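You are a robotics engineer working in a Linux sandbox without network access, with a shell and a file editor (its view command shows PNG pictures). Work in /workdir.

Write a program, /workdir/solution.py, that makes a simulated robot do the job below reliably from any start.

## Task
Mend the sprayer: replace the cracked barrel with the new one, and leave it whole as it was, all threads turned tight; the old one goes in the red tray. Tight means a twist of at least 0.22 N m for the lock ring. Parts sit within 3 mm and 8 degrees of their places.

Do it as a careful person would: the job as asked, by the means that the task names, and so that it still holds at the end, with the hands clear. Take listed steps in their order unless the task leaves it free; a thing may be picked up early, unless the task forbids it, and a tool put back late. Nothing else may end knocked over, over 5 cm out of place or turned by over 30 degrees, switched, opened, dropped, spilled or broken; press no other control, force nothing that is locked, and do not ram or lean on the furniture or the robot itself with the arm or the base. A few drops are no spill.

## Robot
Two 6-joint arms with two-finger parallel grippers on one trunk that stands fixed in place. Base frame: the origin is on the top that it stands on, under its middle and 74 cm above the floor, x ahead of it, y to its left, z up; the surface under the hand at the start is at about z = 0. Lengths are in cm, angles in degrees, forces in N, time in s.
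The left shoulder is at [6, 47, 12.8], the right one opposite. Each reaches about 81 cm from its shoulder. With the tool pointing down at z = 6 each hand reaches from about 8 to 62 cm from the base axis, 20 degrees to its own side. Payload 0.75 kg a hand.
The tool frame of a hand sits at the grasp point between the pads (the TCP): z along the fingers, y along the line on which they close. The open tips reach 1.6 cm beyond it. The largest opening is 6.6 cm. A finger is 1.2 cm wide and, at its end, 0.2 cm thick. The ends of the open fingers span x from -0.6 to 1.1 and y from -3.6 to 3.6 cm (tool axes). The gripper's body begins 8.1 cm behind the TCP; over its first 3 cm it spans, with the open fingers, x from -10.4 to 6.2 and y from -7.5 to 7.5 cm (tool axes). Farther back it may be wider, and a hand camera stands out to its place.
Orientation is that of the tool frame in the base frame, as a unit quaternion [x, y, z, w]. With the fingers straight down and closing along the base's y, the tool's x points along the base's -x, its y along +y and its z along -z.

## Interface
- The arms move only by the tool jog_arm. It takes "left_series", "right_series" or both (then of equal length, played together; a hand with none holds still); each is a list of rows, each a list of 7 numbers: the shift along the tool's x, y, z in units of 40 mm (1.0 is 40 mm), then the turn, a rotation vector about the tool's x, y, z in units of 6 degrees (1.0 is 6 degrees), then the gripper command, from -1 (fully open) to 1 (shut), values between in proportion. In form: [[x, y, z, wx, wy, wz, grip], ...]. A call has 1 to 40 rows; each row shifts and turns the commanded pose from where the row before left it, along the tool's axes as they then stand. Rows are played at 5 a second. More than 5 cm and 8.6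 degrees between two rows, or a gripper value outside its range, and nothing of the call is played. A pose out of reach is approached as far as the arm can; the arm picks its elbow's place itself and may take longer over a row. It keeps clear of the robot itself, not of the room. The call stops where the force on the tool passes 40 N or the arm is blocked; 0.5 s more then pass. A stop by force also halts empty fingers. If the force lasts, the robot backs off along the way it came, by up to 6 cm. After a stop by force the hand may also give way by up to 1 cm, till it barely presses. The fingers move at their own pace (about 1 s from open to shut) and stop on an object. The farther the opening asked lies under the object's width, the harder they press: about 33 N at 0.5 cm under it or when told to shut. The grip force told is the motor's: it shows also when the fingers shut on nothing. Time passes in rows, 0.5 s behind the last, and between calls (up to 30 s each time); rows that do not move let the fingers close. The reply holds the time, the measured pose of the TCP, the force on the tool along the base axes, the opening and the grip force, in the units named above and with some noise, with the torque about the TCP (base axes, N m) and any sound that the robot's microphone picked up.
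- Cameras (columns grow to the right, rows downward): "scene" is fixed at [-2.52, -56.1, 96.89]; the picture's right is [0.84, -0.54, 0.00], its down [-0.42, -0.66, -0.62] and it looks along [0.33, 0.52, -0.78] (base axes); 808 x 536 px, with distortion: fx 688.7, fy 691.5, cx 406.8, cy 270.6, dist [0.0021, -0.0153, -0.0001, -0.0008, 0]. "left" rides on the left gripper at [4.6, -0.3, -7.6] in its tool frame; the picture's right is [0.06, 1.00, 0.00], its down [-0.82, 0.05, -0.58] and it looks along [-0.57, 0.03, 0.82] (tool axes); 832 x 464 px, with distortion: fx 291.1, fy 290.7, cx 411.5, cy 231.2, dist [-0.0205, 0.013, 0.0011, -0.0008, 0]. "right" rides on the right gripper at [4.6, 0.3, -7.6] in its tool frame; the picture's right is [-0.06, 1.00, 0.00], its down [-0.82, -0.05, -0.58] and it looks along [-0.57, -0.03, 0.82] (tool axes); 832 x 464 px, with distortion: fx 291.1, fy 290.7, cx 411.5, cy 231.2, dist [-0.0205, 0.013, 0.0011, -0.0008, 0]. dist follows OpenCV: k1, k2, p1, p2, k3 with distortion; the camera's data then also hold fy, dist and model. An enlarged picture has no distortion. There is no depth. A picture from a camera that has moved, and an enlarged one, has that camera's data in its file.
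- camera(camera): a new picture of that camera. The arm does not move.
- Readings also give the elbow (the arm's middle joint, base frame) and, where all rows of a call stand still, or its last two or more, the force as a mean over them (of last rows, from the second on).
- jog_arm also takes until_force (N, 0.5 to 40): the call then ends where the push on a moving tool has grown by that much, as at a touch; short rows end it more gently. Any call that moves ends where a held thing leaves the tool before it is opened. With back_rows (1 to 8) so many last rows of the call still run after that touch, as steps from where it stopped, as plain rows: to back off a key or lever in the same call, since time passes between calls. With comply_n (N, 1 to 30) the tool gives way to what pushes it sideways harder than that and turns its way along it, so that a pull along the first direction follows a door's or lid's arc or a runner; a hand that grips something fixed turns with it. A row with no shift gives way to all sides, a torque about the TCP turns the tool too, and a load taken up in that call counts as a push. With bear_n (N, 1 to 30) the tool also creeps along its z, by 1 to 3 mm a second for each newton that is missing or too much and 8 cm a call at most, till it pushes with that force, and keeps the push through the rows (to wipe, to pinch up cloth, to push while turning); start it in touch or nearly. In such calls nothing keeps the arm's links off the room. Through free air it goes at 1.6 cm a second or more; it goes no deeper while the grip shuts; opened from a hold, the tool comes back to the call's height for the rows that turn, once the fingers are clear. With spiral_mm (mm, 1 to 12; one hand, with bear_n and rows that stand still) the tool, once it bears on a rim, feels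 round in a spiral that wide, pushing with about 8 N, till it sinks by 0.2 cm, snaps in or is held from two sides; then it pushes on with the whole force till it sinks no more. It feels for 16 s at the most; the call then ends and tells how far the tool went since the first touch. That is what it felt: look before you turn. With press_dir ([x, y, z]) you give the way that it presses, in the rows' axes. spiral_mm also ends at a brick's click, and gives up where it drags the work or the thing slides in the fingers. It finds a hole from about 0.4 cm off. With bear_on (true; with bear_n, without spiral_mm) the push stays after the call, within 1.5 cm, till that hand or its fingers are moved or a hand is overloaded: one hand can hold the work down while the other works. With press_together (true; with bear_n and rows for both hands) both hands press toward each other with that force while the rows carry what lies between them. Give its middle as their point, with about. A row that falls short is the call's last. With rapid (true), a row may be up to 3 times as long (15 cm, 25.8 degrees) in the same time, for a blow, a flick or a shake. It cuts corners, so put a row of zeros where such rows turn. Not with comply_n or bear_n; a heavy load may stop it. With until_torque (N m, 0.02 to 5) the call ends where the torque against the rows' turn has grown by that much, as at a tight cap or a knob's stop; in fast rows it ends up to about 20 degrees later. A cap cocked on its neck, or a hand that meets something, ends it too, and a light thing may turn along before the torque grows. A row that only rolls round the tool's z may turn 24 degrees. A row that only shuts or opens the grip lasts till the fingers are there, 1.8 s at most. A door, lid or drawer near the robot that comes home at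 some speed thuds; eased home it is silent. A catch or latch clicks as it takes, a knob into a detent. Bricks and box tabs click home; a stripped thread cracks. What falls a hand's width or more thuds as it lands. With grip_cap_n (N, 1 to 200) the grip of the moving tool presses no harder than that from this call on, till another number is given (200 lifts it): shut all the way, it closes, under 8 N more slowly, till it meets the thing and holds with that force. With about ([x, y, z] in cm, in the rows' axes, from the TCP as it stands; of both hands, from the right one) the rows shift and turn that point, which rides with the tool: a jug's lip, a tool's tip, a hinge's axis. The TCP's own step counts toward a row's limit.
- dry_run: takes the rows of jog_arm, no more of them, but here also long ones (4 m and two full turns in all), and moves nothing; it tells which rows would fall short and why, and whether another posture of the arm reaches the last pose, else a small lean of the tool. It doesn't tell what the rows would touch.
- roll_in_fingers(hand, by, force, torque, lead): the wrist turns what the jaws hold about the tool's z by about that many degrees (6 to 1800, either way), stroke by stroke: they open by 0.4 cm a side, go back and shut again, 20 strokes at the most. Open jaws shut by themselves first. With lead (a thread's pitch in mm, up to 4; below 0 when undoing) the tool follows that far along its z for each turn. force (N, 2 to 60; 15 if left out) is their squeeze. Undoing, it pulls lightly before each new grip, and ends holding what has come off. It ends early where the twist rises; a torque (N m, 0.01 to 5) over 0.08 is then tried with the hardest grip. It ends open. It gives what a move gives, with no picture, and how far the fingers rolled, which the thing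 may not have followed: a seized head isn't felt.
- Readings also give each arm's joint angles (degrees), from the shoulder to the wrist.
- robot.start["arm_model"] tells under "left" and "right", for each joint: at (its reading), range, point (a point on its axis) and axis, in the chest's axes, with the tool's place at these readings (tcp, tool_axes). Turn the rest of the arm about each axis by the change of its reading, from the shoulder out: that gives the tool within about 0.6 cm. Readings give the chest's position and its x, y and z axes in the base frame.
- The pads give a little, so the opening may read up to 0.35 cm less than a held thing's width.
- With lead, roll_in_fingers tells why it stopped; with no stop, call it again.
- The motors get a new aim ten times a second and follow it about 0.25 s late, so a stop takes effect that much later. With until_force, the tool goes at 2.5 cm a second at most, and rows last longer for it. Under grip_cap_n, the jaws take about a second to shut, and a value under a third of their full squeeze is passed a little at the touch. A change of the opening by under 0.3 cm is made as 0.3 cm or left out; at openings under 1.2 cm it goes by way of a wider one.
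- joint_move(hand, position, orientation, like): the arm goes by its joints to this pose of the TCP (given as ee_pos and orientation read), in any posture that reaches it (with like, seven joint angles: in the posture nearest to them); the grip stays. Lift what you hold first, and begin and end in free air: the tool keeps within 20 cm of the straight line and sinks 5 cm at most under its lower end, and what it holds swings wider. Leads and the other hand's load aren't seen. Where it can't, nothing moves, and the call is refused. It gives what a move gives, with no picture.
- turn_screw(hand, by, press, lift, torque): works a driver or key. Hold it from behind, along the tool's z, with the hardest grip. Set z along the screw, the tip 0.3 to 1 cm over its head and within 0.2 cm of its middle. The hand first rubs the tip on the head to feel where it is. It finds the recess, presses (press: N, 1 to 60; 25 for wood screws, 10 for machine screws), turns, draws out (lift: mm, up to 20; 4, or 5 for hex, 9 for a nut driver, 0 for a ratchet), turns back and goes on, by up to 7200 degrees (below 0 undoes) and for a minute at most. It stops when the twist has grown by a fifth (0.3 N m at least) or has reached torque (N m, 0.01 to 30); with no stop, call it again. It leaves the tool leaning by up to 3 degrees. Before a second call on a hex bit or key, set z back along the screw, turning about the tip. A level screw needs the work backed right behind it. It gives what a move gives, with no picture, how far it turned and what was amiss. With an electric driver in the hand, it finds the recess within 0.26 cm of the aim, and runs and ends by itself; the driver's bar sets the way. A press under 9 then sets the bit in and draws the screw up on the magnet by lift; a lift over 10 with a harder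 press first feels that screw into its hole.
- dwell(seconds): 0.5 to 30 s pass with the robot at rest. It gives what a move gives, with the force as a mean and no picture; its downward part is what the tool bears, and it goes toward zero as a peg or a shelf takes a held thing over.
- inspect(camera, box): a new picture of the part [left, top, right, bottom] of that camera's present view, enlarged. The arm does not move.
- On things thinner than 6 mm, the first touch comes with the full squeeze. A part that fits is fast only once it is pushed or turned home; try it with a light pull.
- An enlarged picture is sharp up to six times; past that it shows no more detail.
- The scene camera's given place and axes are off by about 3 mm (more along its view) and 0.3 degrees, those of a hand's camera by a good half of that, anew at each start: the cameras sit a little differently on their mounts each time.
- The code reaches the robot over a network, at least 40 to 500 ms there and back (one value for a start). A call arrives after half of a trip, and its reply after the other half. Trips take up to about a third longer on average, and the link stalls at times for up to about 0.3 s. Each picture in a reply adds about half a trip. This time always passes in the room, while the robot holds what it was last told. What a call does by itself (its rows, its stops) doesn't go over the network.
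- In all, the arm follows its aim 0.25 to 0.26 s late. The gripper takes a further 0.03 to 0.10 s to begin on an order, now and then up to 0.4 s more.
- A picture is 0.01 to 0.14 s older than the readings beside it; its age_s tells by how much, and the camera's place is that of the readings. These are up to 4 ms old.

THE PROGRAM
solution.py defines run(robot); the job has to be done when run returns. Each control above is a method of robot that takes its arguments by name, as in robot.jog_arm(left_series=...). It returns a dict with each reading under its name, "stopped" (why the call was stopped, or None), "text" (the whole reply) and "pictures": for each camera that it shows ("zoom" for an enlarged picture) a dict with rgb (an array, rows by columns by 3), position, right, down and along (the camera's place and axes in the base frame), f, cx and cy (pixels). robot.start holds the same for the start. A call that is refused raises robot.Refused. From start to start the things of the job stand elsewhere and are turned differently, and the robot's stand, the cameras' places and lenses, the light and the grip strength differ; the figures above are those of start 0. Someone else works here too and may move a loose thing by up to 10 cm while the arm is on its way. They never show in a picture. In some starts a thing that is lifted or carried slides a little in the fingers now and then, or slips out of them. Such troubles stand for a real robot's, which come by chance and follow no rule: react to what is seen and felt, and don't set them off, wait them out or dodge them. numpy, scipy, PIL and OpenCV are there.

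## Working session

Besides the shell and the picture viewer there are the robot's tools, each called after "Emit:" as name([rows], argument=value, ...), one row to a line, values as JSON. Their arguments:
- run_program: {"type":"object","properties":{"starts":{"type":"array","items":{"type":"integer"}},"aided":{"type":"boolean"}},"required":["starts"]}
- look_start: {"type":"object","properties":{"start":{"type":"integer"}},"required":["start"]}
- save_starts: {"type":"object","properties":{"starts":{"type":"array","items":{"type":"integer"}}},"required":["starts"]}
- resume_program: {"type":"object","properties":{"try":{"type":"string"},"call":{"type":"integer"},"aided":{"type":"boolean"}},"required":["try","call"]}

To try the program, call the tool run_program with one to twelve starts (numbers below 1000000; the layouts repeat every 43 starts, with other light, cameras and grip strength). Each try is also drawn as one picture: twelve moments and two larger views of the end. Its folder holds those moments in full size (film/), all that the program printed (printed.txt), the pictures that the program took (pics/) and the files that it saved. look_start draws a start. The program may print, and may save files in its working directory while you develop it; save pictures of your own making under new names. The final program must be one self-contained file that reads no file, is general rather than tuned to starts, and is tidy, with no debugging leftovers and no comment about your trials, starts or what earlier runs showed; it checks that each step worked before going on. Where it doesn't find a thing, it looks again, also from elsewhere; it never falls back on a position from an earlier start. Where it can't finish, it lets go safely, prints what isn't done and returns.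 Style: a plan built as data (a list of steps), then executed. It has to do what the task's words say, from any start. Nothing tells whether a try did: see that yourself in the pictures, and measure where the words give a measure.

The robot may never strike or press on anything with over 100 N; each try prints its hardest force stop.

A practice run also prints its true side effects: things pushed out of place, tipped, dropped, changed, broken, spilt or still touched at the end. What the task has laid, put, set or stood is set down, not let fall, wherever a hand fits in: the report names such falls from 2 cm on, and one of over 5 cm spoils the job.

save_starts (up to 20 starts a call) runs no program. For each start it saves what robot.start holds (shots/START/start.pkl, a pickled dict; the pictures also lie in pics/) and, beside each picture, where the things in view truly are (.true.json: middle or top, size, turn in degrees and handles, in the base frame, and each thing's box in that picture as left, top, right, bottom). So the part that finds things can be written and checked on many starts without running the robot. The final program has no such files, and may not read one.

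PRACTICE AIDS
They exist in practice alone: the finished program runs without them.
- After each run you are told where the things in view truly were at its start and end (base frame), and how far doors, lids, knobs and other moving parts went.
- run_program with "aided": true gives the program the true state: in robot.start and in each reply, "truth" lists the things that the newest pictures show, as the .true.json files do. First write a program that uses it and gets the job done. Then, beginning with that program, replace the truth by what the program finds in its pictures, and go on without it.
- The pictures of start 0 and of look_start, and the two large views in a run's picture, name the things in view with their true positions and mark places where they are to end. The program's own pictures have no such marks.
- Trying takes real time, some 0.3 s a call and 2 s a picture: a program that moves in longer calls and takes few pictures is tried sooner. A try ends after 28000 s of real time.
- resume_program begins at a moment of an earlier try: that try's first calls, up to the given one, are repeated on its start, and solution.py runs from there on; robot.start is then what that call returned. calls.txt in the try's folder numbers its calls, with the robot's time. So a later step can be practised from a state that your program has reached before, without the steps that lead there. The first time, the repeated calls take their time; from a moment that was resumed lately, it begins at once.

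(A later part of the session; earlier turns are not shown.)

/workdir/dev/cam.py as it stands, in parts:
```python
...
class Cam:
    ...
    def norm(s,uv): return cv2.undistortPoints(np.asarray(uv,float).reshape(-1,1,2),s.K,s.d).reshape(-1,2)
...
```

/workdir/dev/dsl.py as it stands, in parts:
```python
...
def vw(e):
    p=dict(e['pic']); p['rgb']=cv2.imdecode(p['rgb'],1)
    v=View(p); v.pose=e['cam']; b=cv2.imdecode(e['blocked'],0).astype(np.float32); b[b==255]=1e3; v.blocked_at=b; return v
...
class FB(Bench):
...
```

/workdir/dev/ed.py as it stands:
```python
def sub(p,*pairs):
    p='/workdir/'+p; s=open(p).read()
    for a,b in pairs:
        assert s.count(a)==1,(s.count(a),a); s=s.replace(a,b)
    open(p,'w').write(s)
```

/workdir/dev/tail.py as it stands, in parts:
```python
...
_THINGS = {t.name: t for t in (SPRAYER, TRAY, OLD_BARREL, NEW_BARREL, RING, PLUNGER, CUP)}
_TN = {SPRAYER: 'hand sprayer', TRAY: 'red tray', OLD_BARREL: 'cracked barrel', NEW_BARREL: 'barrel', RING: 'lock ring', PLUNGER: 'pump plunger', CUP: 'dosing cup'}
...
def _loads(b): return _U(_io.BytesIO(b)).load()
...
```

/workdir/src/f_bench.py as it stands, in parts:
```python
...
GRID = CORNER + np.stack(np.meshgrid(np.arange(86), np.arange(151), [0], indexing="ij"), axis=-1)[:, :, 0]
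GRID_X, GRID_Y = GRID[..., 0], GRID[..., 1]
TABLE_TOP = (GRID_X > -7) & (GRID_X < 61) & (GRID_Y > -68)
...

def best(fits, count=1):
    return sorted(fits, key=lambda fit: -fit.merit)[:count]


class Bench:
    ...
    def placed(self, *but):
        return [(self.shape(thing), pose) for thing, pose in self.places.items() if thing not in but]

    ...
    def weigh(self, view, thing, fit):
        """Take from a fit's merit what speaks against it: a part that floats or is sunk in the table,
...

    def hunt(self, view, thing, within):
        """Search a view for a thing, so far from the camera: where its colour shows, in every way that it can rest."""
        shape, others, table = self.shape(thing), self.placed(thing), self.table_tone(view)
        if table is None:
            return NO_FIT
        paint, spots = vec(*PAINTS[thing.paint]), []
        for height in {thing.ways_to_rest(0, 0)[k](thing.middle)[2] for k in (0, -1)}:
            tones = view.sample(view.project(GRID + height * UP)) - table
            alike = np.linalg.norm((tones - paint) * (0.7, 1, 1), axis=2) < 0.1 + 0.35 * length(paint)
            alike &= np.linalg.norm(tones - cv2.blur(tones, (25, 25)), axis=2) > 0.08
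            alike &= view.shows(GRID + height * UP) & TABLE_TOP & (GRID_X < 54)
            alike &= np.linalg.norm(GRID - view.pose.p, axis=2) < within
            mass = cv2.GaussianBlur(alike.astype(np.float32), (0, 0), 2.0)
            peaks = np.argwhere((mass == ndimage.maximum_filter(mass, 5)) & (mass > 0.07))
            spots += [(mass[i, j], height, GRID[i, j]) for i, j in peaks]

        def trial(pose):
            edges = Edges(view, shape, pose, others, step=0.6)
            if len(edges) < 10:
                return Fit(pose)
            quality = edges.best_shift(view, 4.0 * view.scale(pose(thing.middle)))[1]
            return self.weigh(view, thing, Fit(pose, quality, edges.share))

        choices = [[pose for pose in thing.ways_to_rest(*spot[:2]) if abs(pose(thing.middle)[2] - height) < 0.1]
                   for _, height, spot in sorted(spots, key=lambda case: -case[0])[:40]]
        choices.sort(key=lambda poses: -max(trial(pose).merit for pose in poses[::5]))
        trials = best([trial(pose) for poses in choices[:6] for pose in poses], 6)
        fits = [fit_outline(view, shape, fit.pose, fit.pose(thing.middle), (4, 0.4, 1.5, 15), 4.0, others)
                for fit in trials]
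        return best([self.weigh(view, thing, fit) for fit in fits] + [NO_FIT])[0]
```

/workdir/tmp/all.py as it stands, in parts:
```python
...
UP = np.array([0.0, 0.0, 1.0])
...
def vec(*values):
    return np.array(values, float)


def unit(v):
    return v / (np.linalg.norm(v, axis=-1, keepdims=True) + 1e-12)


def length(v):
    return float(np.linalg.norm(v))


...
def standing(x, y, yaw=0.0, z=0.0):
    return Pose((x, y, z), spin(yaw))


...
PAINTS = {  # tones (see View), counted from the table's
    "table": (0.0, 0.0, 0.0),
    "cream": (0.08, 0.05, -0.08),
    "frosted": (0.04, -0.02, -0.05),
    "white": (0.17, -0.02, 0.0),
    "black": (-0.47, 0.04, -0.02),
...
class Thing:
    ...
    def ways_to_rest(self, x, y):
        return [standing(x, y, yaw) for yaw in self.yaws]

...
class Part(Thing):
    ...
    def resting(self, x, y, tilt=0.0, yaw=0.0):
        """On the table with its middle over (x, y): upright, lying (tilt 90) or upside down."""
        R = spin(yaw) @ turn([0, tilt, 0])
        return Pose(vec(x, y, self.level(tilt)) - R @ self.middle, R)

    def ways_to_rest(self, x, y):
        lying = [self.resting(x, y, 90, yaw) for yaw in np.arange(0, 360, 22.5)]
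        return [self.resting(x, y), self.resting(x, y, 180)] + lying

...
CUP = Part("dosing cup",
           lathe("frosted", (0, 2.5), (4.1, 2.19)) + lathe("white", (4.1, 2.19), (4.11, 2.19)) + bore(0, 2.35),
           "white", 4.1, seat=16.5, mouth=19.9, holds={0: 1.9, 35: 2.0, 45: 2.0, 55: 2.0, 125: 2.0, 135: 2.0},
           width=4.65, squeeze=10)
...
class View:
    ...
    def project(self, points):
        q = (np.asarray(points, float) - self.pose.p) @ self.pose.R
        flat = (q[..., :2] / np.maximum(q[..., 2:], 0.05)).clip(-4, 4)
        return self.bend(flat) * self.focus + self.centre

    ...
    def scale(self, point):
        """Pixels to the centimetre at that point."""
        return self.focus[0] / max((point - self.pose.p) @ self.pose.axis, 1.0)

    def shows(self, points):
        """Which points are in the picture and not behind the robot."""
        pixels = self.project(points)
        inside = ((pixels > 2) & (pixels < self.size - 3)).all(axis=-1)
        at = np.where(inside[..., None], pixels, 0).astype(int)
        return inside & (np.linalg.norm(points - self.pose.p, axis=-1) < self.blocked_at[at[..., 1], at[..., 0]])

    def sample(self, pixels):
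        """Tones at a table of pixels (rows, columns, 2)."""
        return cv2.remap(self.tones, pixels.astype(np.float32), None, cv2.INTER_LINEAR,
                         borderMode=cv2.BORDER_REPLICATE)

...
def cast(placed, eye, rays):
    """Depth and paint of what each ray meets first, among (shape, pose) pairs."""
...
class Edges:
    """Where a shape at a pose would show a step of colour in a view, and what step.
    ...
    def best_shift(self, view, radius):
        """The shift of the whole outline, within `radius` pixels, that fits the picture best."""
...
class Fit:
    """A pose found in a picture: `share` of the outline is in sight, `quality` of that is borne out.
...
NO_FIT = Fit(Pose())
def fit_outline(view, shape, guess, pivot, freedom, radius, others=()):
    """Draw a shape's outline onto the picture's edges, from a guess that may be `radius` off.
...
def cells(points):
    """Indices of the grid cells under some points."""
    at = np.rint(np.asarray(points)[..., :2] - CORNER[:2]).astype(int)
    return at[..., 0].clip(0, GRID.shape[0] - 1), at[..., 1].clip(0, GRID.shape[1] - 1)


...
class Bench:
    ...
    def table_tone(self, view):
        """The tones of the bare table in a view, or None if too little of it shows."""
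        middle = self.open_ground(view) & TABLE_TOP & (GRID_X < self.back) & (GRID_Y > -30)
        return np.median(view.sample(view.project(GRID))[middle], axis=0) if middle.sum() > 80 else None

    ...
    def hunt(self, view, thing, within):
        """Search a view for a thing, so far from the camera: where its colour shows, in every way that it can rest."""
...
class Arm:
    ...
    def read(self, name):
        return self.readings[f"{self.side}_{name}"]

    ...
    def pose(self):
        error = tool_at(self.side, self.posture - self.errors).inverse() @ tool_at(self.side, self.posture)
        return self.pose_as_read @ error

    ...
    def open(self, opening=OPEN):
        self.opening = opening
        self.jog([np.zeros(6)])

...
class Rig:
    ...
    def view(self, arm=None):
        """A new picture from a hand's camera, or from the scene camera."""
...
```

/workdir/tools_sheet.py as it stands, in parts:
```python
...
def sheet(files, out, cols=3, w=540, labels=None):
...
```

View /workdir/tmp/a.png

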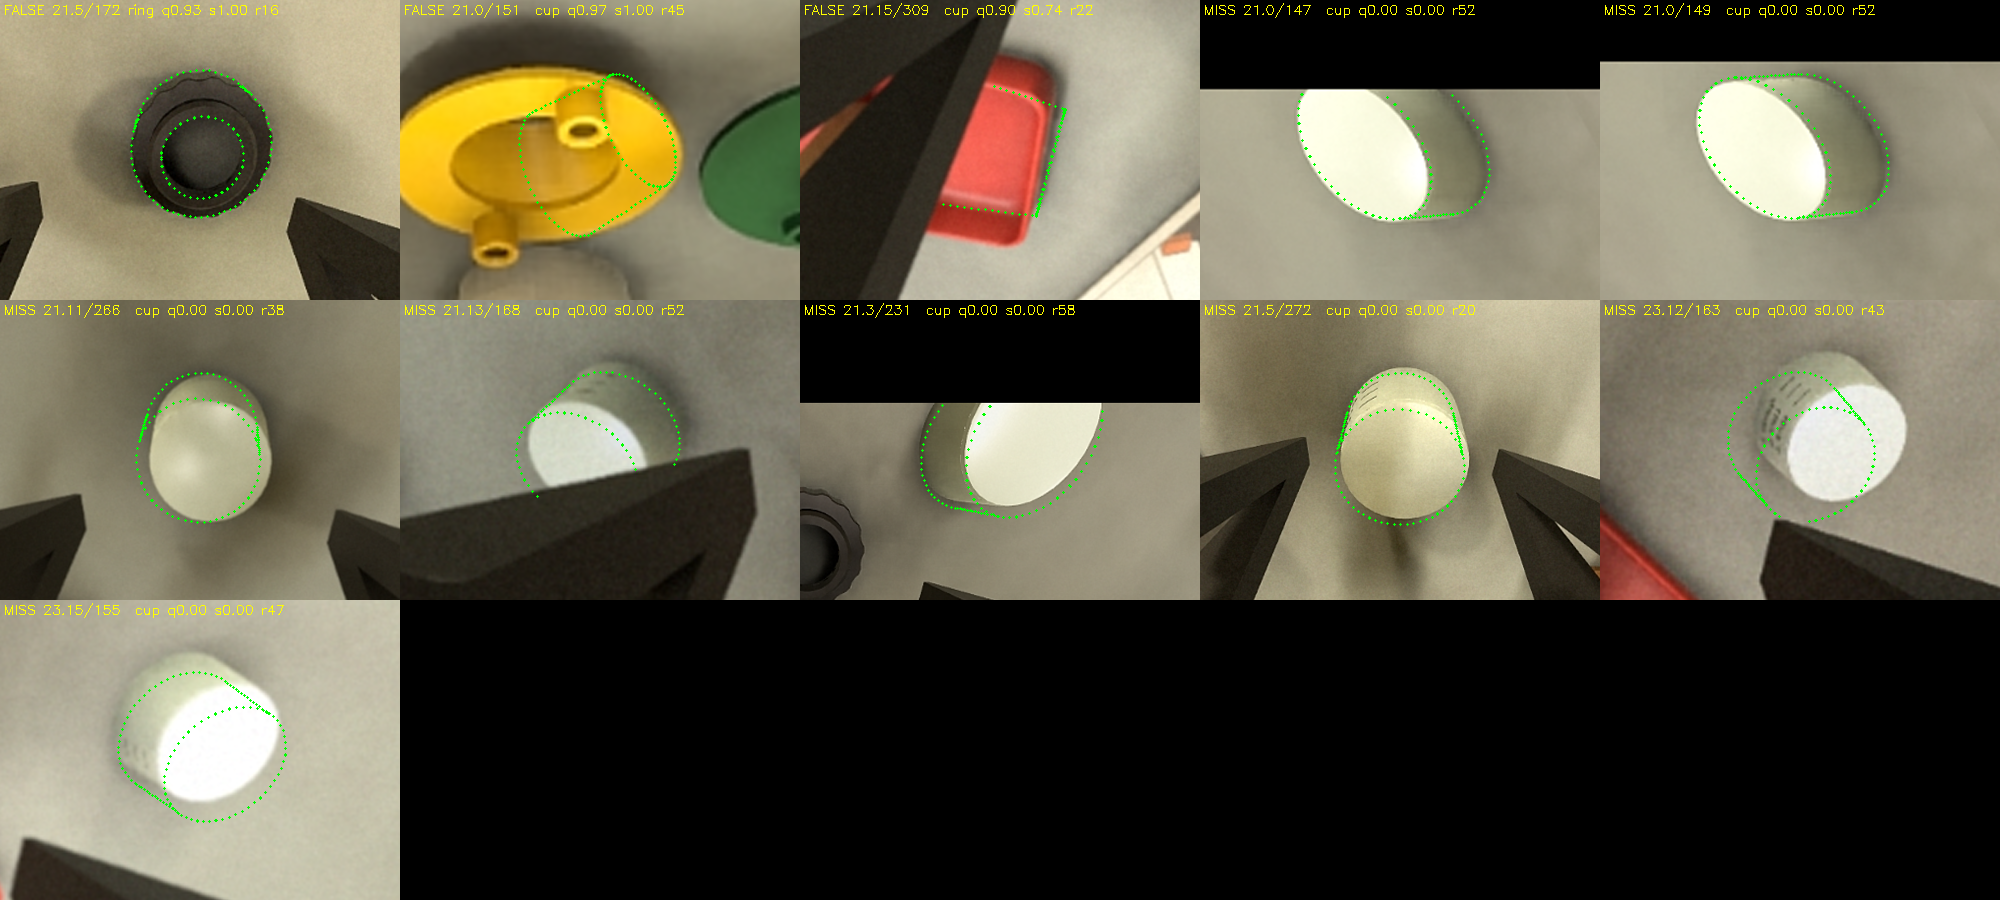

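```bash
cd /workdir/dev; cat dsl.py; cat > r17.py <<'E'
exec(open('dsl.py').read())
R=pickle.load(open('../tmp/hunt0.pkl','rb'))+pickle.load(open('../tmp/hunt1.pkl','rb'))
M=[r for r in R if r['seen'] and not r['good'] and r['t']=='dosing cup' and r['cam']!='scene']
ims=[];L=[]
for r in M[:45]:
    e=[e for e in _loads(open(r['file'],'rb').read()) if e['n']==r['n']][0]; t=_THINGS[r['t']]; v=vw(e)
    b=FB(e); known=b.places.pop(t,None); T=e['all'].get(_TN[t]); c=np.array(T['centre']) if T else known(t.middle)
    b.lost[t]=standing(*(c+(5,0,0))[:2]); tab=b.table_tone(v)
    f=b.hunt(v,t,52)
    top=v.sample(v.project(vec(c[0],c[1],4.1))[None,None])[0,0]
    print(r['run'],r['n'],'rng %.0f'%r['rng'],'table',tab,'top',None if tab is None else top-tab,'found d%.1f m%.2f q%.2f s%.2f t%.0f'%(length((f.pose(t.middle)-c)[:2]),f.merit,f.quality,f.share,f.pose.tilt))
E
python3 r17.py
```

```text
exec(open("fits.py").read().split("if __name__")[0].replace("from load import *",open("load.py").read()))
def items(name,pred=lambda e:True):
    out=[]
    for f in sorted(glob.glob('/workdir/tmp/ds/*.pkl')):
        out+=[e for e in _loads(open(f,'rb').read()) if e['thing']==name and pred(e)]
    return out
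def vw(e):
    p=dict(e['pic']); p['rgb']=cv2.imdecode(p['rgb'],1)
    v=View(p); v.pose=e['cam']; b=cv2.imdecode(e['blocked'],0).astype(np.float32); b[b==255]=1e3; v.blocked_at=b; return v
def ontable(e): return e['truth'] and e['truth']['centre'][2]<3 and e['args'] and e['args'][1][3]>1
PAINT_ALIAS={'dark blue':'hollow','dark brown':'hollow'}
def fresh(shape):
    """old stored shapes with today's paints and ring"""
    out=[]
    for s in shape:
        s.paint=PAINT_ALIAS.get(s.paint,s.paint); out.append(s)
        if isinstance(s,Cone) and s.ra==2.05 and abs(s.height-.8)<.01 and not any(getattr(x,'ra',0)==1.53 for x in shape): out+=bore(s.frame.p[2]+.8,1.53)
    return out
def oth(e): return [(fresh(s),p) for s,p in e['others']]
def kind(shape):
    if any(x.paint=='brass' for x in shape): return SPRAYER
    P={x.paint for x in shape}
    for p,t in (('blue',NEW_BARREL),('brown',OLD_BARREL),('frosted',CUP),('orange',PLUNGER),('red',TRAY),('black',RING)):
        if p in P: return t
class FB(Bench):
    def __init__(s,e):
        s.places,s.lost,s.back={},{},45.; s.sh={}
        for sh,p in oth(e): t=kind(sh); s.places[t]=p; s.sh[t]=sh if t is SPRAYER else t.shape
        t=_THINGS[e.get('thing','sprayer')]; s.places[t]=e['fit'].pose; s.sh[t]=fresh(e['shape']) if t is SPRAYER else t.shape
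    def shape(s,t): return s.sh.get(t,t.shape)
class FR(Rig):
    def __init__(s,b): s.bench=b; s.arms=[]
21.0 147 rng 32 table [ 2.3   0.03 -0.14] top [ 0.19 -0.03  0.04] found d42.1 m0.59 q0.76 s1.00 t90
21.0 149 rng 32 table [ 2.3   0.03 -0.14] top [ 0.2  -0.03  0.04] found d13.5 m0.61 q0.70 s0.83 t89
21.11 266 rng 16 table [ 2.26  0.03 -0.17] top [ 0.14 -0.01  0.02] found d0.4 m0.44 q0.54 s1.00 t91
21.13 168 rng 32 table [ 2.26  0.01 -0.12] top [ 0.18 -0.04  0.04] found d7.1 m0.57 q0.62 s0.64 t91
21.3 231 rng 17 table [ 2.24  0.04 -0.17] top [ 0.21 -0.04  0.05] found d1.0 m0.63 q0.73 s0.54 t87
21.5 272 rng 12 table [ 2.29  0.05 -0.19] top [ 0.06 -0.   -0.03] found d0.3 m0.86 q0.90 s1.00 t0
23.12 163 rng 30 table [ 2.27  0.05 -0.12] top [ 0.21 -0.05  0.08] found d44.1 m0.61 q0.79 s0.66 t89
23.15 155 rng 32 table [ 2.38  0.02 -0.11] top [ 0.14 -0.02  0.11] found d44.0 m0.56 q0.74 s1.00 t91
23.15 271 rng 16 table [ 2.39  0.02 -0.12] top [ 0.1  -0.01 -0.01] found d12.3 m0.63 q0.78 s0.73 t91
23.17 149 rng 29 table [ 2.38 -0.01 -0.11] top [0.12 0.   0.13] found d12.7 m0.32 q0.38 s0.56 t89
23.17 255 rng 25 table [ 2.37 -0.   -0.12] top [0.15 0.   0.12] found d38.3 m0.31 q0.42 s0.54 t89
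23.19 141 rng 27 table [ 2.3   0.05 -0.17] top [ 0.19 -0.03  0.02] found d8.2 m0.49 q0.57 s0.82 t91
23.19 149 rng 34 table [ 2.28  0.05 -0.17] top [-0.39  0.04 -0.07] found d12.1 m0.69 q0.84 s0.58 t94
23.19 176 rng 18 table [ 2.25  0.06 -0.2 ] top [ 0.21 -0.04  0.06] found d0.1 m0.56 q0.64 s0.57 t89
23.49 153 rng 30 table [ 2.25  0.01 -0.15] top [ 0.16 -0.02  0.15] found d11.9 m0.58 q0.70 s0.88 t88
23.49 155 rng 30 table [ 2.25  0.01 -0.15] top [ 0.16 -0.02  0.15] found d37.6 m0.55 q0.70 s1.00 t89
21.13 104 rng 35 table [ 2.28  0.01 -0.12] top [ 0.16 -0.03  0.02] found d15.3 m0.00 q0.00 s0.00 t90
23.12 292 rng 42 table [ 2.33  0.04 -0.12] top [ 0.19 -0.04  0.12] found d5.7 m0.72 q0.80 s1.00 t93
23.15 112 rng 48 table [ 2.36  0.02 -0.11] top [-0.46  0.07 -0.09] found d2.8 m0.56 q0.61 s0.75 t89
23.19 86 rng 42 table [ 2.32  0.05 -0.17] top [-0.36  0.07 -0.09] found d41.6 m0.43 q0.91 s0.20 t88
21.1 290 rng 36 table [ 2.25  0.   -0.1 ] top [ 0.24 -0.03  0.05] found d7.5 m0.70 q0.92 s0.45 t2
21.12 154 rng 38 table [ 2.3   0.05 -0.13] top [ 0.2  -0.04  0.08] found d2.6 m0.73 q0.80 s1.00 t91
21.15 147 rng 28 table [ 2.36  0.02 -0.11] top [ 0.13 -0.02  0.11] found d15.9 m0.48 q0.56 s0.89 t91
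21.15 156 rng 32 table [ 2.38  0.02 -0.11] top [ 0.14 -0.03  0.11] found d33.7 m0.66 q0.81 s1.00 t2
21.15 158 rng 32 table [ 2.36  0.02 -0.11] top [ 0.15 -0.02  0.11] found d33.8 m0.64 q0.78 s1.00 t1
21.15 309 rng 16 table [ 2.37  0.02 -0.12] top [ 0.1  -0.02 -0.01] found d13.2 m0.51 q0.70 s0.46 t88
21.2 150 rng 27 table [ 2.26  0.04 -0.16] top [ 0.23 -0.02  0.07] found d16.2 m0.52 q0.67 s0.51 t91
21.2 152 rng 27 table [ 2.23  0.04 -0.16] top [ 0.22 -0.02  0.07] found d15.7 m0.53 q0.66 s0.53 t95
21.4 151 rng 30 table [ 2.33  0.04 -0.14] top [ 0.18 -0.04  0.12] found d31.9 m0.44 q0.55 s1.00 t2
21.4 295 rng 23 table [ 2.29  0.03 -0.15] top [ 0.21 -0.04  0.11] found d0.4 m0.65 q0.72 s0.79 t90
21.9 318 rng 38 table [ 2.27  0.08 -0.19] top [ 0.23 -0.07  0.07] found d5.9 m0.55 q0.61 s0.84 t2
23.14 197 rng 19 table [ 2.36  0.04 -0.17] top [ 0.14 -0.05  0.1 ] found d3.9 m0.34 q0.39 s0.84 t90
23.16 153 rng 35 table [ 2.34  0.03 -0.13] top [ 0.17 -0.03  0.13] found d16.6 m0.43 q0.49 s0.86 t0
23.18 154 rng 29 table [ 2.21  0.06 -0.14] top [ 0.24 -0.04  0.05] found d45.0 m0.50 q0.61 s1.00 t3
23.18 183 rng 21 table [ 2.2   0.06 -0.16] top [ 0.24 -0.04  0.06] found d1.1 m0.69 q0.75 s1.00 t91
23.18 341 rng 16 table [ 2.24  0.06 -0.15] top [ 0.11 -0.01 -0.02] found d24.0 m0.45 q0.62 s1.00 t90
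23.4 134 rng 22 table [ 2.32  0.03 -0.15] top [ 0.19 -0.03  0.15] found d0.3 m0.57 q0.63 s0.79 t90
23.50 129 rng 20 table [ 2.27  0.07 -0.17] top [ 0.2  -0.03  0.03] found d16.2 m0.45 q0.72 s0.36 t176
23.50 182 rng 18 table [ 2.3   0.07 -0.17] top [ 0.21 -0.07  0.1 ] found d0.3 m0.90 q0.99 s0.55 t0
21.15 100 rng 48 table [ 2.38  0.02 -0.11] top [-0.47  0.07 -0.08] found d30.6 m0.56 q0.88 s0.42 t90
21.4 267 rng 43 table [ 2.34  0.03 -0.14] top [ 0.17 -0.03  0.14] found d40.2 m0.58 q0.74 s1.00 t89
23.14 250 rng 66 table [ 2.41  0.04 -0.15] top [ 0.07 -0.02  0.08] found d53.2 m0.00 q0.00 s0.00 t90
23.18 257 rng 43 table [ 2.26  0.06 -0.15] top [ 0.23 -0.04  0.05] found d12.9 m0.48 q0.54 s0.97 t90
23.50 86 rng 35 table [ 2.29  0.07 -0.17] top [ 0.18 -0.03  0.02] found d24.1 m0.39 q0.92 s0.15 t1
```

```bash
cd /workdir/dev; cp -r ../src ../tmp/src_024a; python3 - <<'E'
import re
p='/workdir/src/f_bench.py'; s=open(p).read()
i=s.index('    def hunt(self, view, thing, within):')
s=s[:i]+'''    def hunt(self, view, thing, within):
        """Search a view for a thing, so far from the camera: where its colour shows, in every way that it can rest."""
        shape, others, table = self.shape(thing), self.placed(thing), self.table_tone(view)
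        if table is None:
            return NO_FIT

        def trial(pose):
            edges = Edges(view, shape, pose, others, step=0.6)
            if len(edges) < 10:
                return Fit(pose)
            quality = edges.best_shift(view, 4.0 * view.scale(pose(thing.middle)))[1]
            return self.weigh(view, thing, Fit(pose, quality, edges.share))

        paint, fits = vec(*PAINTS[thing.paint]), [NO_FIT]
        for height in {thing.ways_to_rest(0, 0)[k](thing.middle)[2] for k in (0, -1)}:
            points = GRID + height * UP
            tones = view.sample(view.project(points)) - table
            alike = np.linalg.norm((tones - paint) * (0.7, 1, 1), axis=2) < 0.1 + 0.35 * length(paint)
            marked = alike & (np.linalg.norm(tones - cv2.blur(tones, (25, 25)), axis=2) > 0.08)
            marked &= view.shows(points) & TABLE_TOP & (GRID_X < 54) & (np.linalg.norm(GRID - view.pose.p, axis=2) < within)
            mass = cv2.GaussianBlur(marked.astype(np.float32), (0, 0), 2.0)
            peaks = (mass == ndimage.maximum_filter(mass, 5)) & (mass > 0.07)
            choices = [[pose for pose in thing.ways_to_rest(*spot[:2]) if abs(pose(thing.middle)[2] - height) < 0.1]
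                       for spot in GRID[peaks][np.argsort(-mass[peaks])[:25]]]
            choices.sort(key=lambda poses: -max(trial(pose).merit for pose in poses[::5]))
            for start in best([trial(pose) for poses in choices[:6] for pose in poses], 6):
                fit = fit_outline(view, shape, start.pose, start.pose(thing.middle), (4, 0.4, 1.5, 15), 4.0, others)
                covered = np.isfinite(cast([(shape, fit.pose)], view.pose.p, unit(points - view.pose.p).reshape(-1, 3))[0])
                covered = covered.reshape(alike.shape) & view.shows(points)
                if (alike & covered).sum() > 0.12 * covered.sum():
                    fits.append(self.weigh(view, thing, fit))
        return best(fits)[0]
'''
open(p,'w').write(s)
E
python3 r17.py | cut -c1-20,70-
```

```text
21.0 147 rng 32 tablnd d42.1 m0.59 q0.76 s1.00 t90
21.0 149 rng 32 tablnd d13.5 m0.61 q0.70 s0.83 t89
21.11 266 rng 16 tabund d33.0 m0.55 q0.70 s0.57 t1
21.13 168 rng 32 tabund d6.8 m0.63 q0.75 s0.52 t89
21.3 231 rng 17 tablnd d1.0 m0.63 q0.73 s0.54 t87
21.5 272 rng 12 tablnd d0.3 m0.86 q0.90 s1.00 t0
23.12 163 rng 30 tabund d39.3 m0.47 q0.60 s1.00 t178
23.15 155 rng 32 tabund d32.9 m0.57 q0.73 s1.00 t179
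23.15 271 rng 16 tabund d16.2 m0.55 q0.66 s1.00 t91
23.17 149 rng 29 tab d39.0 m0.40 q0.49 s1.00 t1
23.17 255 rng 25 tab d38.3 m0.31 q0.42 s0.54 t89
23.19 141 rng 27 tabund d49.7 m0.52 q0.64 s0.60 t2
23.19 149 rng 34 tabund d21.6 m0.50 q0.60 s1.00 t1
23.19 176 rng 18 tabund d0.1 m0.56 q0.64 s0.57 t89
23.49 153 rng 30 tabund d50.3 m0.61 q0.76 s0.99 t1
23.49 155 rng 30 tabund d37.6 m0.55 q0.70 s1.00 t89
21.13 104 rng 35 tabund d16.5 m0.54 q0.66 s1.00 t1
23.12 292 rng 42 tabund d1.0 m0.75 q0.82 s1.00 t176
23.15 112 rng 48 tabund d2.8 m0.56 q0.61 s0.75 t89
23.19 86 rng 42 tablnd d5.1 m0.49 q0.53 s0.82 t2
21.1 290 rng 36 tablnd d38.1 m0.00 q0.00 s0.00 t0
21.12 154 rng 38 tabund d2.6 m0.73 q0.80 s1.00 t91
21.15 147 rng 28 tabund d16.6 m0.53 q0.64 s0.66 t178
21.15 156 rng 32 tabund d33.7 m0.66 q0.81 s1.00 t2
21.15 158 rng 32 tabund d33.8 m0.64 q0.78 s1.00 t1
21.15 309 rng 16 tabund d39.3 m0.51 q0.65 s0.84 t179
21.2 150 rng 27 tablnd d16.2 m0.49 q0.57 s0.75 t93
21.2 152 rng 27 tablnd d16.3 m0.52 q0.61 s0.75 t94
21.4 151 rng 30 tablnd d33.2 m0.51 q0.65 s1.00 t179
21.4 295 rng 23 tablnd d0.4 m0.65 q0.72 s0.79 t90
21.9 318 rng 38 tablnd d0.8 m0.67 q0.82 s0.55 t178
23.14 197 rng 19 tabund d0.4 m0.90 q0.99 s0.55 t1
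23.16 153 rng 35 tabund d43.4 m0.60 q0.77 s0.54 t1
23.18 154 rng 29 tabund d45.0 m0.50 q0.61 s1.00 t3
23.18 183 rng 21 tabund d1.1 m0.69 q0.75 s1.00 t91
23.18 341 rng 16 tabund d40.0 m0.58 q0.75 s1.00 t89
23.4 134 rng 22 tablnd d0.3 m0.57 q0.63 s0.79 t90
23.50 129 rng 20 tabund d3.5 m0.70 q0.79 s0.60 t92
23.50 182 rng 18 tabund d0.3 m0.90 q0.99 s0.55 t0
21.15 100 rng 48 tabund d5.9 m0.40 q0.43 s0.98 t1
21.4 267 rng 43 tablnd d13.5 m0.30 q0.35 s0.96 t0
23.14 250 rng 66 tabund d34.0 m0.37 q0.45 s0.64 t1
23.18 257 rng 43 tabund d12.9 m0.48 q0.54 s0.97 t90
23.50 86 rng 35 tablnd d19.2 m0.46 q0.56 s1.00 t2
```

```bash
cd /workdir/dev; cat > r18.py <<'E'
exec(open('dsl.py').read())
R=pickle.load(open('../tmp/hunt0.pkl','rb'))+pickle.load(open('../tmp/hunt1.pkl','rb'))
want=[('21.11',266),('23.15',155),('21.0',149),('23.18',183),('23.17',255),('21.4',295)]
ims=[];L=[]
for w in want:
    r=[r for r in R if (r['run'],r['n'])==w and r['t']=='dosing cup'][0]
    e=[e for e in _loads(open(r['file'],'rb').read()) if e['n']==r['n']][0]; t=thing=CUP; view=v=vw(e)
    b=FB(e); known=b.places.pop(t,None); T=e['all'].get(_TN[t]); c=np.array(T['centre']) if T else known(t.middle)
    table=b.table_tone(v); height=2.05; paint=vec(*PAINTS[t.paint]); others=b.placed(t)
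    points = GRID + height * UP
    tones = view.sample(view.project(points)) - table
    alike = np.linalg.norm((tones - paint) * (0.7, 1, 1), axis=2) < 0.1 + 0.35 * length(paint)
    marked = alike & (np.linalg.norm(tones - cv2.blur(tones, (25, 25)), axis=2) > 0.08)
    marked &= view.shows(points) & TABLE_TOP & (GRID_X < 54) & (np.linalg.norm(GRID - view.pose.p, axis=2) < 52)
    mass = cv2.GaussianBlur(marked.astype(np.float32), (0, 0), 2.0)
    peaks = (mass == ndimage.maximum_filter(mass, 5)) & (mass > 0.07)
    im=v.rgb[:,:,::-1].copy()
    for u in v.project(points[marked]): cv2.circle(im,(int(u[0]),int(u[1])),1,(0,0,255),-1)
    print(w,'true',c)
    for s in GRID[peaks][np.argsort(-mass[peaks])[:25]]:
        u=v.project(s+height*UP); cv2.circle(im,(int(u[0]),int(u[1])),5,(255,0,0),2)
        P=t.resting(*s[:2]); E_=Edges(v,t.shape,P,others,step=.6)
        q=E_.best_shift(v,4*v.scale(P(t.middle)))[1] if len(E_)>9 else 0
        f=fit_outline(v,t.shape,P,P(t.middle),(4,.4,1.5,15),4.,others); f2=fit_outline(v,t.shape,P,P(t.middle),(2,.4,1.5,15),2.,others)
        print('   ',s,'d%.1f'%length((s-c)[:2]),'mass %.2f'%mass[cells(s)],'q%.2f'%q,'fit q%.2f s%.2f d%.1f'%(f.quality,f.share,length((f.pose.p-c)[:2])),'fit2 q%.2f s%.2f d%.1f'%(f2.quality,f2.share,length((f2.pose.p-c)[:2])))
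    ims.append(im); L.append(str(w))
sheet(ims,'/workdir/tmp/a.png',3,660,L)
E
python3 r18.py
```

```text
('21.11', 266) true [21.6 24.7  2.1]
    [32. -9.  0.] d35.3 mass 1.00 q0.87 fit q0.69 s0.77 d38.5 fit2 q0.60 s1.00 d36.8
    [34. 32.  0.] d14.4 mass 0.97 q0.58 fit q0.46 s0.30 d14.1 fit2 q0.22 s1.00 d15.1
    [10. 18.  0.] d13.4 mass 0.95 q0.55 fit q0.39 s0.29 d13.0 fit2 q0.21 s0.90 d16.5
    [48. -4.  0.] d39.0 mass 0.93 q0.90 fit q0.61 s0.67 d40.6 fit2 q0.44 s1.00 d37.7
    [ 25. -13.   0.] d37.9 mass 0.93 q0.99 fit q0.00 s0.00 d36.3 fit2 q0.00 s0.00 d37.8
    [32. 18.  0.] d12.4 mass 0.86 q0.94 fit q0.25 s0.96 d18.3 fit2 q0.19 s1.00 d15.3
    [51.  4.  0.] d36.0 mass 0.71 q0.92 fit q0.70 s0.57 d33.0 fit2 q0.49 s1.00 d32.0
    [21. 19.  0.] d5.7 mass 0.68 q0.83 fit q0.57 s0.44 d13.5 fit2 q0.33 s0.76 d5.8
    [45.  9.  0.] d28.2 mass 0.54 q0.95 fit q0.48 s0.80 d23.9 fit2 q0.57 s0.92 d24.1
('23.15', 155) true [31.  38.4  2.1]
    [ 1. 13.  0.] d39.3 mass 0.99 q0.85 fit q0.51 s1.00 d47.4 fit2 q0.29 s1.00 d41.6
    [44. 43.  0.] d13.8 mass 0.98 q0.80 fit q0.53 s1.00 d21.0 fit2 q0.30 s1.00 d14.7
    [37. 19.  0.] d20.3 mass 0.93 q0.93 fit q0.62 s1.00 d24.6 fit2 q0.45 s1.00 d21.3
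    [25. 11.  0.] d28.0 mass 0.92 q0.84 fit q0.58 s0.53 d37.2 fit2 q0.41 s1.00 d31.7
    [47. 16.  0.] d27.5 mass 0.87 q0.97 fit q0.63 s1.00 d33.1 fit2 q0.50 s1.00 d29.9
    [27. 34.  0.] d5.9 mass 0.86 q0.74 fit q0.37 s0.93 d12.5 fit2 q0.38 s0.84 d4.3
    [39.  9.  0.] d30.5 mass 0.76 q0.88 fit q0.60 s1.00 d24.6 fit2 q0.41 s1.00 d32.3
    [12. 22.  0.] d25.1 mass 0.74 q0.99 fit q0.50 s0.81 d26.6 fit2 q0.33 s0.70 d27.3
    [17. 32.  0.] d15.4 mass 0.36 q0.63 fit q0.25 s1.00 d13.8 fit2 q0.45 s1.00 d16.7
    [35.  0.  0.] d38.6 mass 0.18 q0.95 fit q0.65 s0.91 d39.2 fit2 q0.52 s0.89 d37.2
('21.0', 149) true [15.9 22.8  2.1]
    [43. 55.  0.] d42.1 mass 0.99 q0.44 fit q0.23 s0.96 d39.2 fit2 q0.21 s1.00 d41.3
    [20. 14.  0.] d9.7 mass 0.98 q0.44 fit q0.27 s0.99 d18.5 fit2 q0.23 s1.00 d11.2
    [44. 17.  0.] d28.7 mass 0.97 q0.80 fit q0.45 s1.00 d34.7 fit2 q0.43 s1.00 d33.4
    [49. 33.  0.] d34.6 mass 0.96 q0.73 fit q0.55 s0.41 d25.8 fit2 q0.27 s0.97 d34.9
    [30. 42.  0.] d23.8 mass 0.91 q0.71 fit q0.34 s0.90 d28.6 fit2 q0.17 s1.00 d26.1
    [25. 26.  0.] d9.6 mass 0.89 q0.75 fit q0.59 s0.58 d14.8 fit2 q0.15 s0.70 d9.9
('23.18', 183) true [24.9 30.8  2.1]
    [42. 38.  0.] d18.6 mass 1.00 q0.46 fit q0.31 s1.00 d22.4 fit2 q0.17 s1.00 d16.1
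    [39. 56.  0.] d28.9 mass 0.95 q0.56 fit q0.33 s0.32 d31.2 fit2 q0.26 s0.83 d31.5
    [24. 29.  0.] d2.0 mass 0.92 q0.75 fit q0.23 s0.67 d3.6 fit2 q0.38 s1.00 d2.2
    [50. 14.  0.] d30.2 mass 0.62 q0.90 fit q0.65 s1.00 d23.2 fit2 q0.47 s0.73 d26.4
('23.17', 255) true [26.9 35.2  2.1]
    [44. 47.  0.] d20.8 mass 1.00 q0.48 fit q0.27 s1.00 d27.2 fit2 q0.20 s1.00 d23.0
    [33. 75.  0.] d40.3 mass 0.98 q0.60 fit q0.25 s0.75 d41.7 fit2 q0.23 s1.00 d40.5
    [33. 26.  0.] d11.0 mass 0.98 q0.52 fit q0.23 s0.69 d19.6 fit2 q0.22 s1.00 d12.5
    [32. 65.  0.] d30.2 mass 0.96 q0.52 fit q0.49 s0.28 d31.3 fit2 q0.20 s1.00 d29.7
('21.4', 295) true [36.1 19.6  2.1]
    [36. 43.  0.] d23.4 mass 1.00 q0.43 fit q0.23 s1.00 d16.6 fit2 q0.15 s1.00 d20.9
    [47. 64.  0.] d45.7 mass 0.98 q0.57 fit q0.35 s1.00 d46.3 fit2 q0.36 s1.00 d43.2
    [43. 58.  0.] d39.0 mass 0.98 q0.50 fit q0.82 s0.22 d36.4 fit2 q0.29 s1.00 d37.6
    [40. 53.  0.] d33.6 mass 0.98 q0.52 fit q0.00 s0.00 d32.9 fit2 q0.26 s1.00 d32.5
    [49. 37.  0.] d21.7 mass 0.97 q0.76 fit q0.65 s1.00 d30.3 fit2 q0.39 s1.00 d23.7
    [30. 22.  0.] d6.6 mass 0.89 q0.85 fit q0.52 s0.81 d3.4 fit2 q0.42 s1.00 d3.7
    [20. 43.  0.] d28.4 mass 0.77 q0.83 fit q0.00 s0.00 d26.5 fit2 q0.29 s1.00 d30.7
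    [18. 50.  0.] d35.4 mass 0.70 q0.78 fit q0.19 s0.08 d43.7 fit2 q0.27 s1.00 d33.4
```

View /workdir/tmp/a.png

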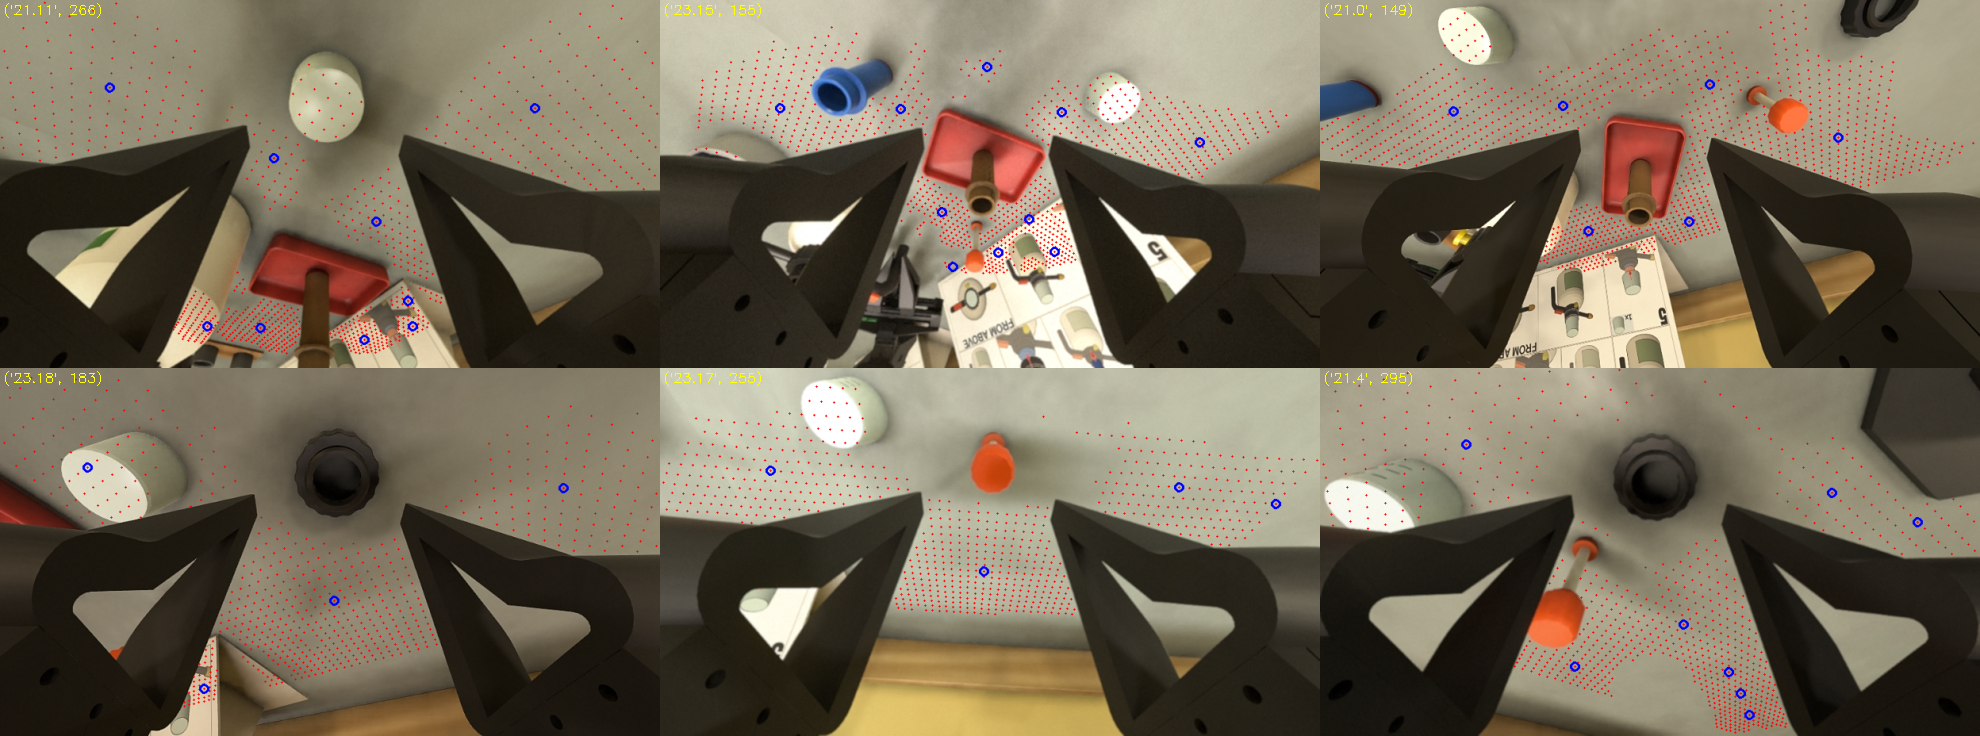

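```bash
cd /workdir/dev; python3 - <<'E'
from ed import sub
sub('src/f_bench.py',('''            tones = view.sample(view.project(points)) - table
            alike = np.linalg.norm((tones - paint) * (0.7, 1, 1), axis=2) < 0.1 + 0.35 * length(paint)
            marked = alike & (np.linalg.norm(tones - cv2.blur(tones, (25, 25)), axis=2) > 0.08)
            marked &= view.shows(points) & TABLE_TOP & (GRID_X < 54) & (np.linalg.norm(GRID - view.pose.p, axis=2) < within)
''','''            shown, tones = view.shows(points), view.sample(view.project(points)) - table
            alike = shown & shows_paint(tones, shown, thing.paint)
            marked = alike & TABLE_TOP & (GRID_X < 54) & (np.linalg.norm(GRID - view.pose.p, axis=2) < within)
'''),('''covered.reshape(alike.shape) & view.shows(points)''','''covered.reshape(shown.shape) & shown'''),
('''        paint, fits = vec(*PAINTS[thing.paint]), [NO_FIT]
''','''        fits = [NO_FIT]
'''),
('''def best(fits, count=1):''','''def shows_paint(tones, shown, name):
    """Which cells have about the tones of a paint, counted from those of the table round them."""
    plain = (shown & (np.linalg.norm(tones, axis=2) < 0.13)).astype(np.float32)
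    tones = tones - cv2.blur(tones * plain[..., None], (17, 17)) / (cv2.blur(plain, (17, 17))[..., None] + 0.02)
    paint = vec(*PAINTS[name])
    return ((np.linalg.norm((tones - paint) * (0.7, 1, 1), axis=2) < 0.1 + 0.35 * length(paint))
            & (tones @ paint > 0.3 * paint @ paint))


def best(fits, count=1):'''))
E
python3 r17.py | awk '{print $1,$2,$3,$4,$(NF-4),$(NF-3),$(NF-2),$(NF-1),$NF}'
```

```text
21.0 147 rng 32 d0.3 m0.96 q1.00 s0.75 t1
21.0 149 rng 32 d0.3 m0.96 q1.00 s1.00 t0
21.11 266 rng 16 d0.4 m0.88 q0.92 s1.00 t1
21.13 168 rng 32 d0.5 m0.93 q0.97 s0.69 t0
21.3 231 rng 17 d0.4 m0.96 q1.00 s0.61 t1
21.5 272 rng 12 d0.3 m0.90 q0.94 s1.00 t1
23.12 163 rng 30 d1.3 m0.95 q0.99 s1.00 t1
23.15 155 rng 32 d0.9 m0.94 q0.99 s1.00 t1
23.15 271 rng 16 d1.1 m0.87 q0.93 s1.00 t0
23.17 149 rng 29 d0.9 m0.95 q0.99 s1.00 t0
23.17 255 rng 25 d1.0 m0.95 q1.00 s1.00 t0
23.19 141 rng 27 d0.3 m0.94 q0.98 s1.00 t0
23.19 149 rng 34 d0.5 m0.69 q0.86 s0.44 t1
23.19 176 rng 18 d0.3 m0.90 q0.99 s0.56 t1
23.49 153 rng 30 d0.9 m0.94 q0.99 s1.00 t1
23.49 155 rng 30 d0.9 m0.94 q0.99 s1.00 t1
21.13 104 rng 35 d0.8 m0.95 q0.99 s1.00 t1
23.12 292 rng 42 d1.5 m0.95 q0.99 s1.00 t1
23.15 112 rng 48 d16.5 m0.52 q0.81 s0.37 t89
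23.19 86 rng 42 d0.5 m0.79 q0.83 s0.66 t1
21.1 290 rng 36 d0.3 m0.73 q0.95 s0.40 t1
21.12 154 rng 38 d1.0 m0.95 q0.99 s1.00 t1
21.15 147 rng 28 d0.9 m0.77 q0.97 s0.44 t1
21.15 156 rng 32 d0.9 m0.95 q1.00 s1.00 t1
21.15 158 rng 32 d0.8 m0.94 q0.99 s1.00 t1
21.15 309 rng 16 d1.0 m0.86 q0.92 s1.00 t0
21.2 150 rng 27 d0.3 m0.95 q1.00 s0.63 t0
21.2 152 rng 27 d0.2 m0.96 q1.00 s0.76 t0
21.4 151 rng 30 d0.6 m0.92 q0.98 s0.92 t1
21.4 295 rng 23 d0.6 m0.89 q0.93 s0.74 t1
21.9 318 rng 38 d0.2 m0.72 q0.96 s0.40 t1
23.14 197 rng 19 d0.4 m0.90 q0.99 s0.55 t1
23.16 153 rng 35 d0.6 m0.84 q0.88 s0.71 t0
23.18 154 rng 29 d1.1 m0.96 q1.00 s1.00 t0
23.18 183 rng 21 d1.1 m0.71 q0.77 s1.00 t92
23.18 341 rng 16 d1.1 m0.91 q0.94 s1.00 t1
23.4 134 rng 22 d0.7 m0.68 q0.87 s0.42 t0
23.50 129 rng 20 d0.3 m0.90 q0.99 s0.55 t0
23.50 182 rng 18 d0.3 m0.90 q0.99 s0.55 t0
21.15 100 rng 48 d12.9 m0.38 q0.68 s0.25 t91
21.4 267 rng 43 d0.4 m0.91 q0.98 s0.58 t1
23.14 250 rng 66 d56.2 m0.41 q0.50 s1.00 t2
23.18 257 rng 43 d1.6 m0.97 q1.00 s0.97 t0
23.50 86 rng 35 d0.7 m0.94 q0.99 s1.00 t0
```

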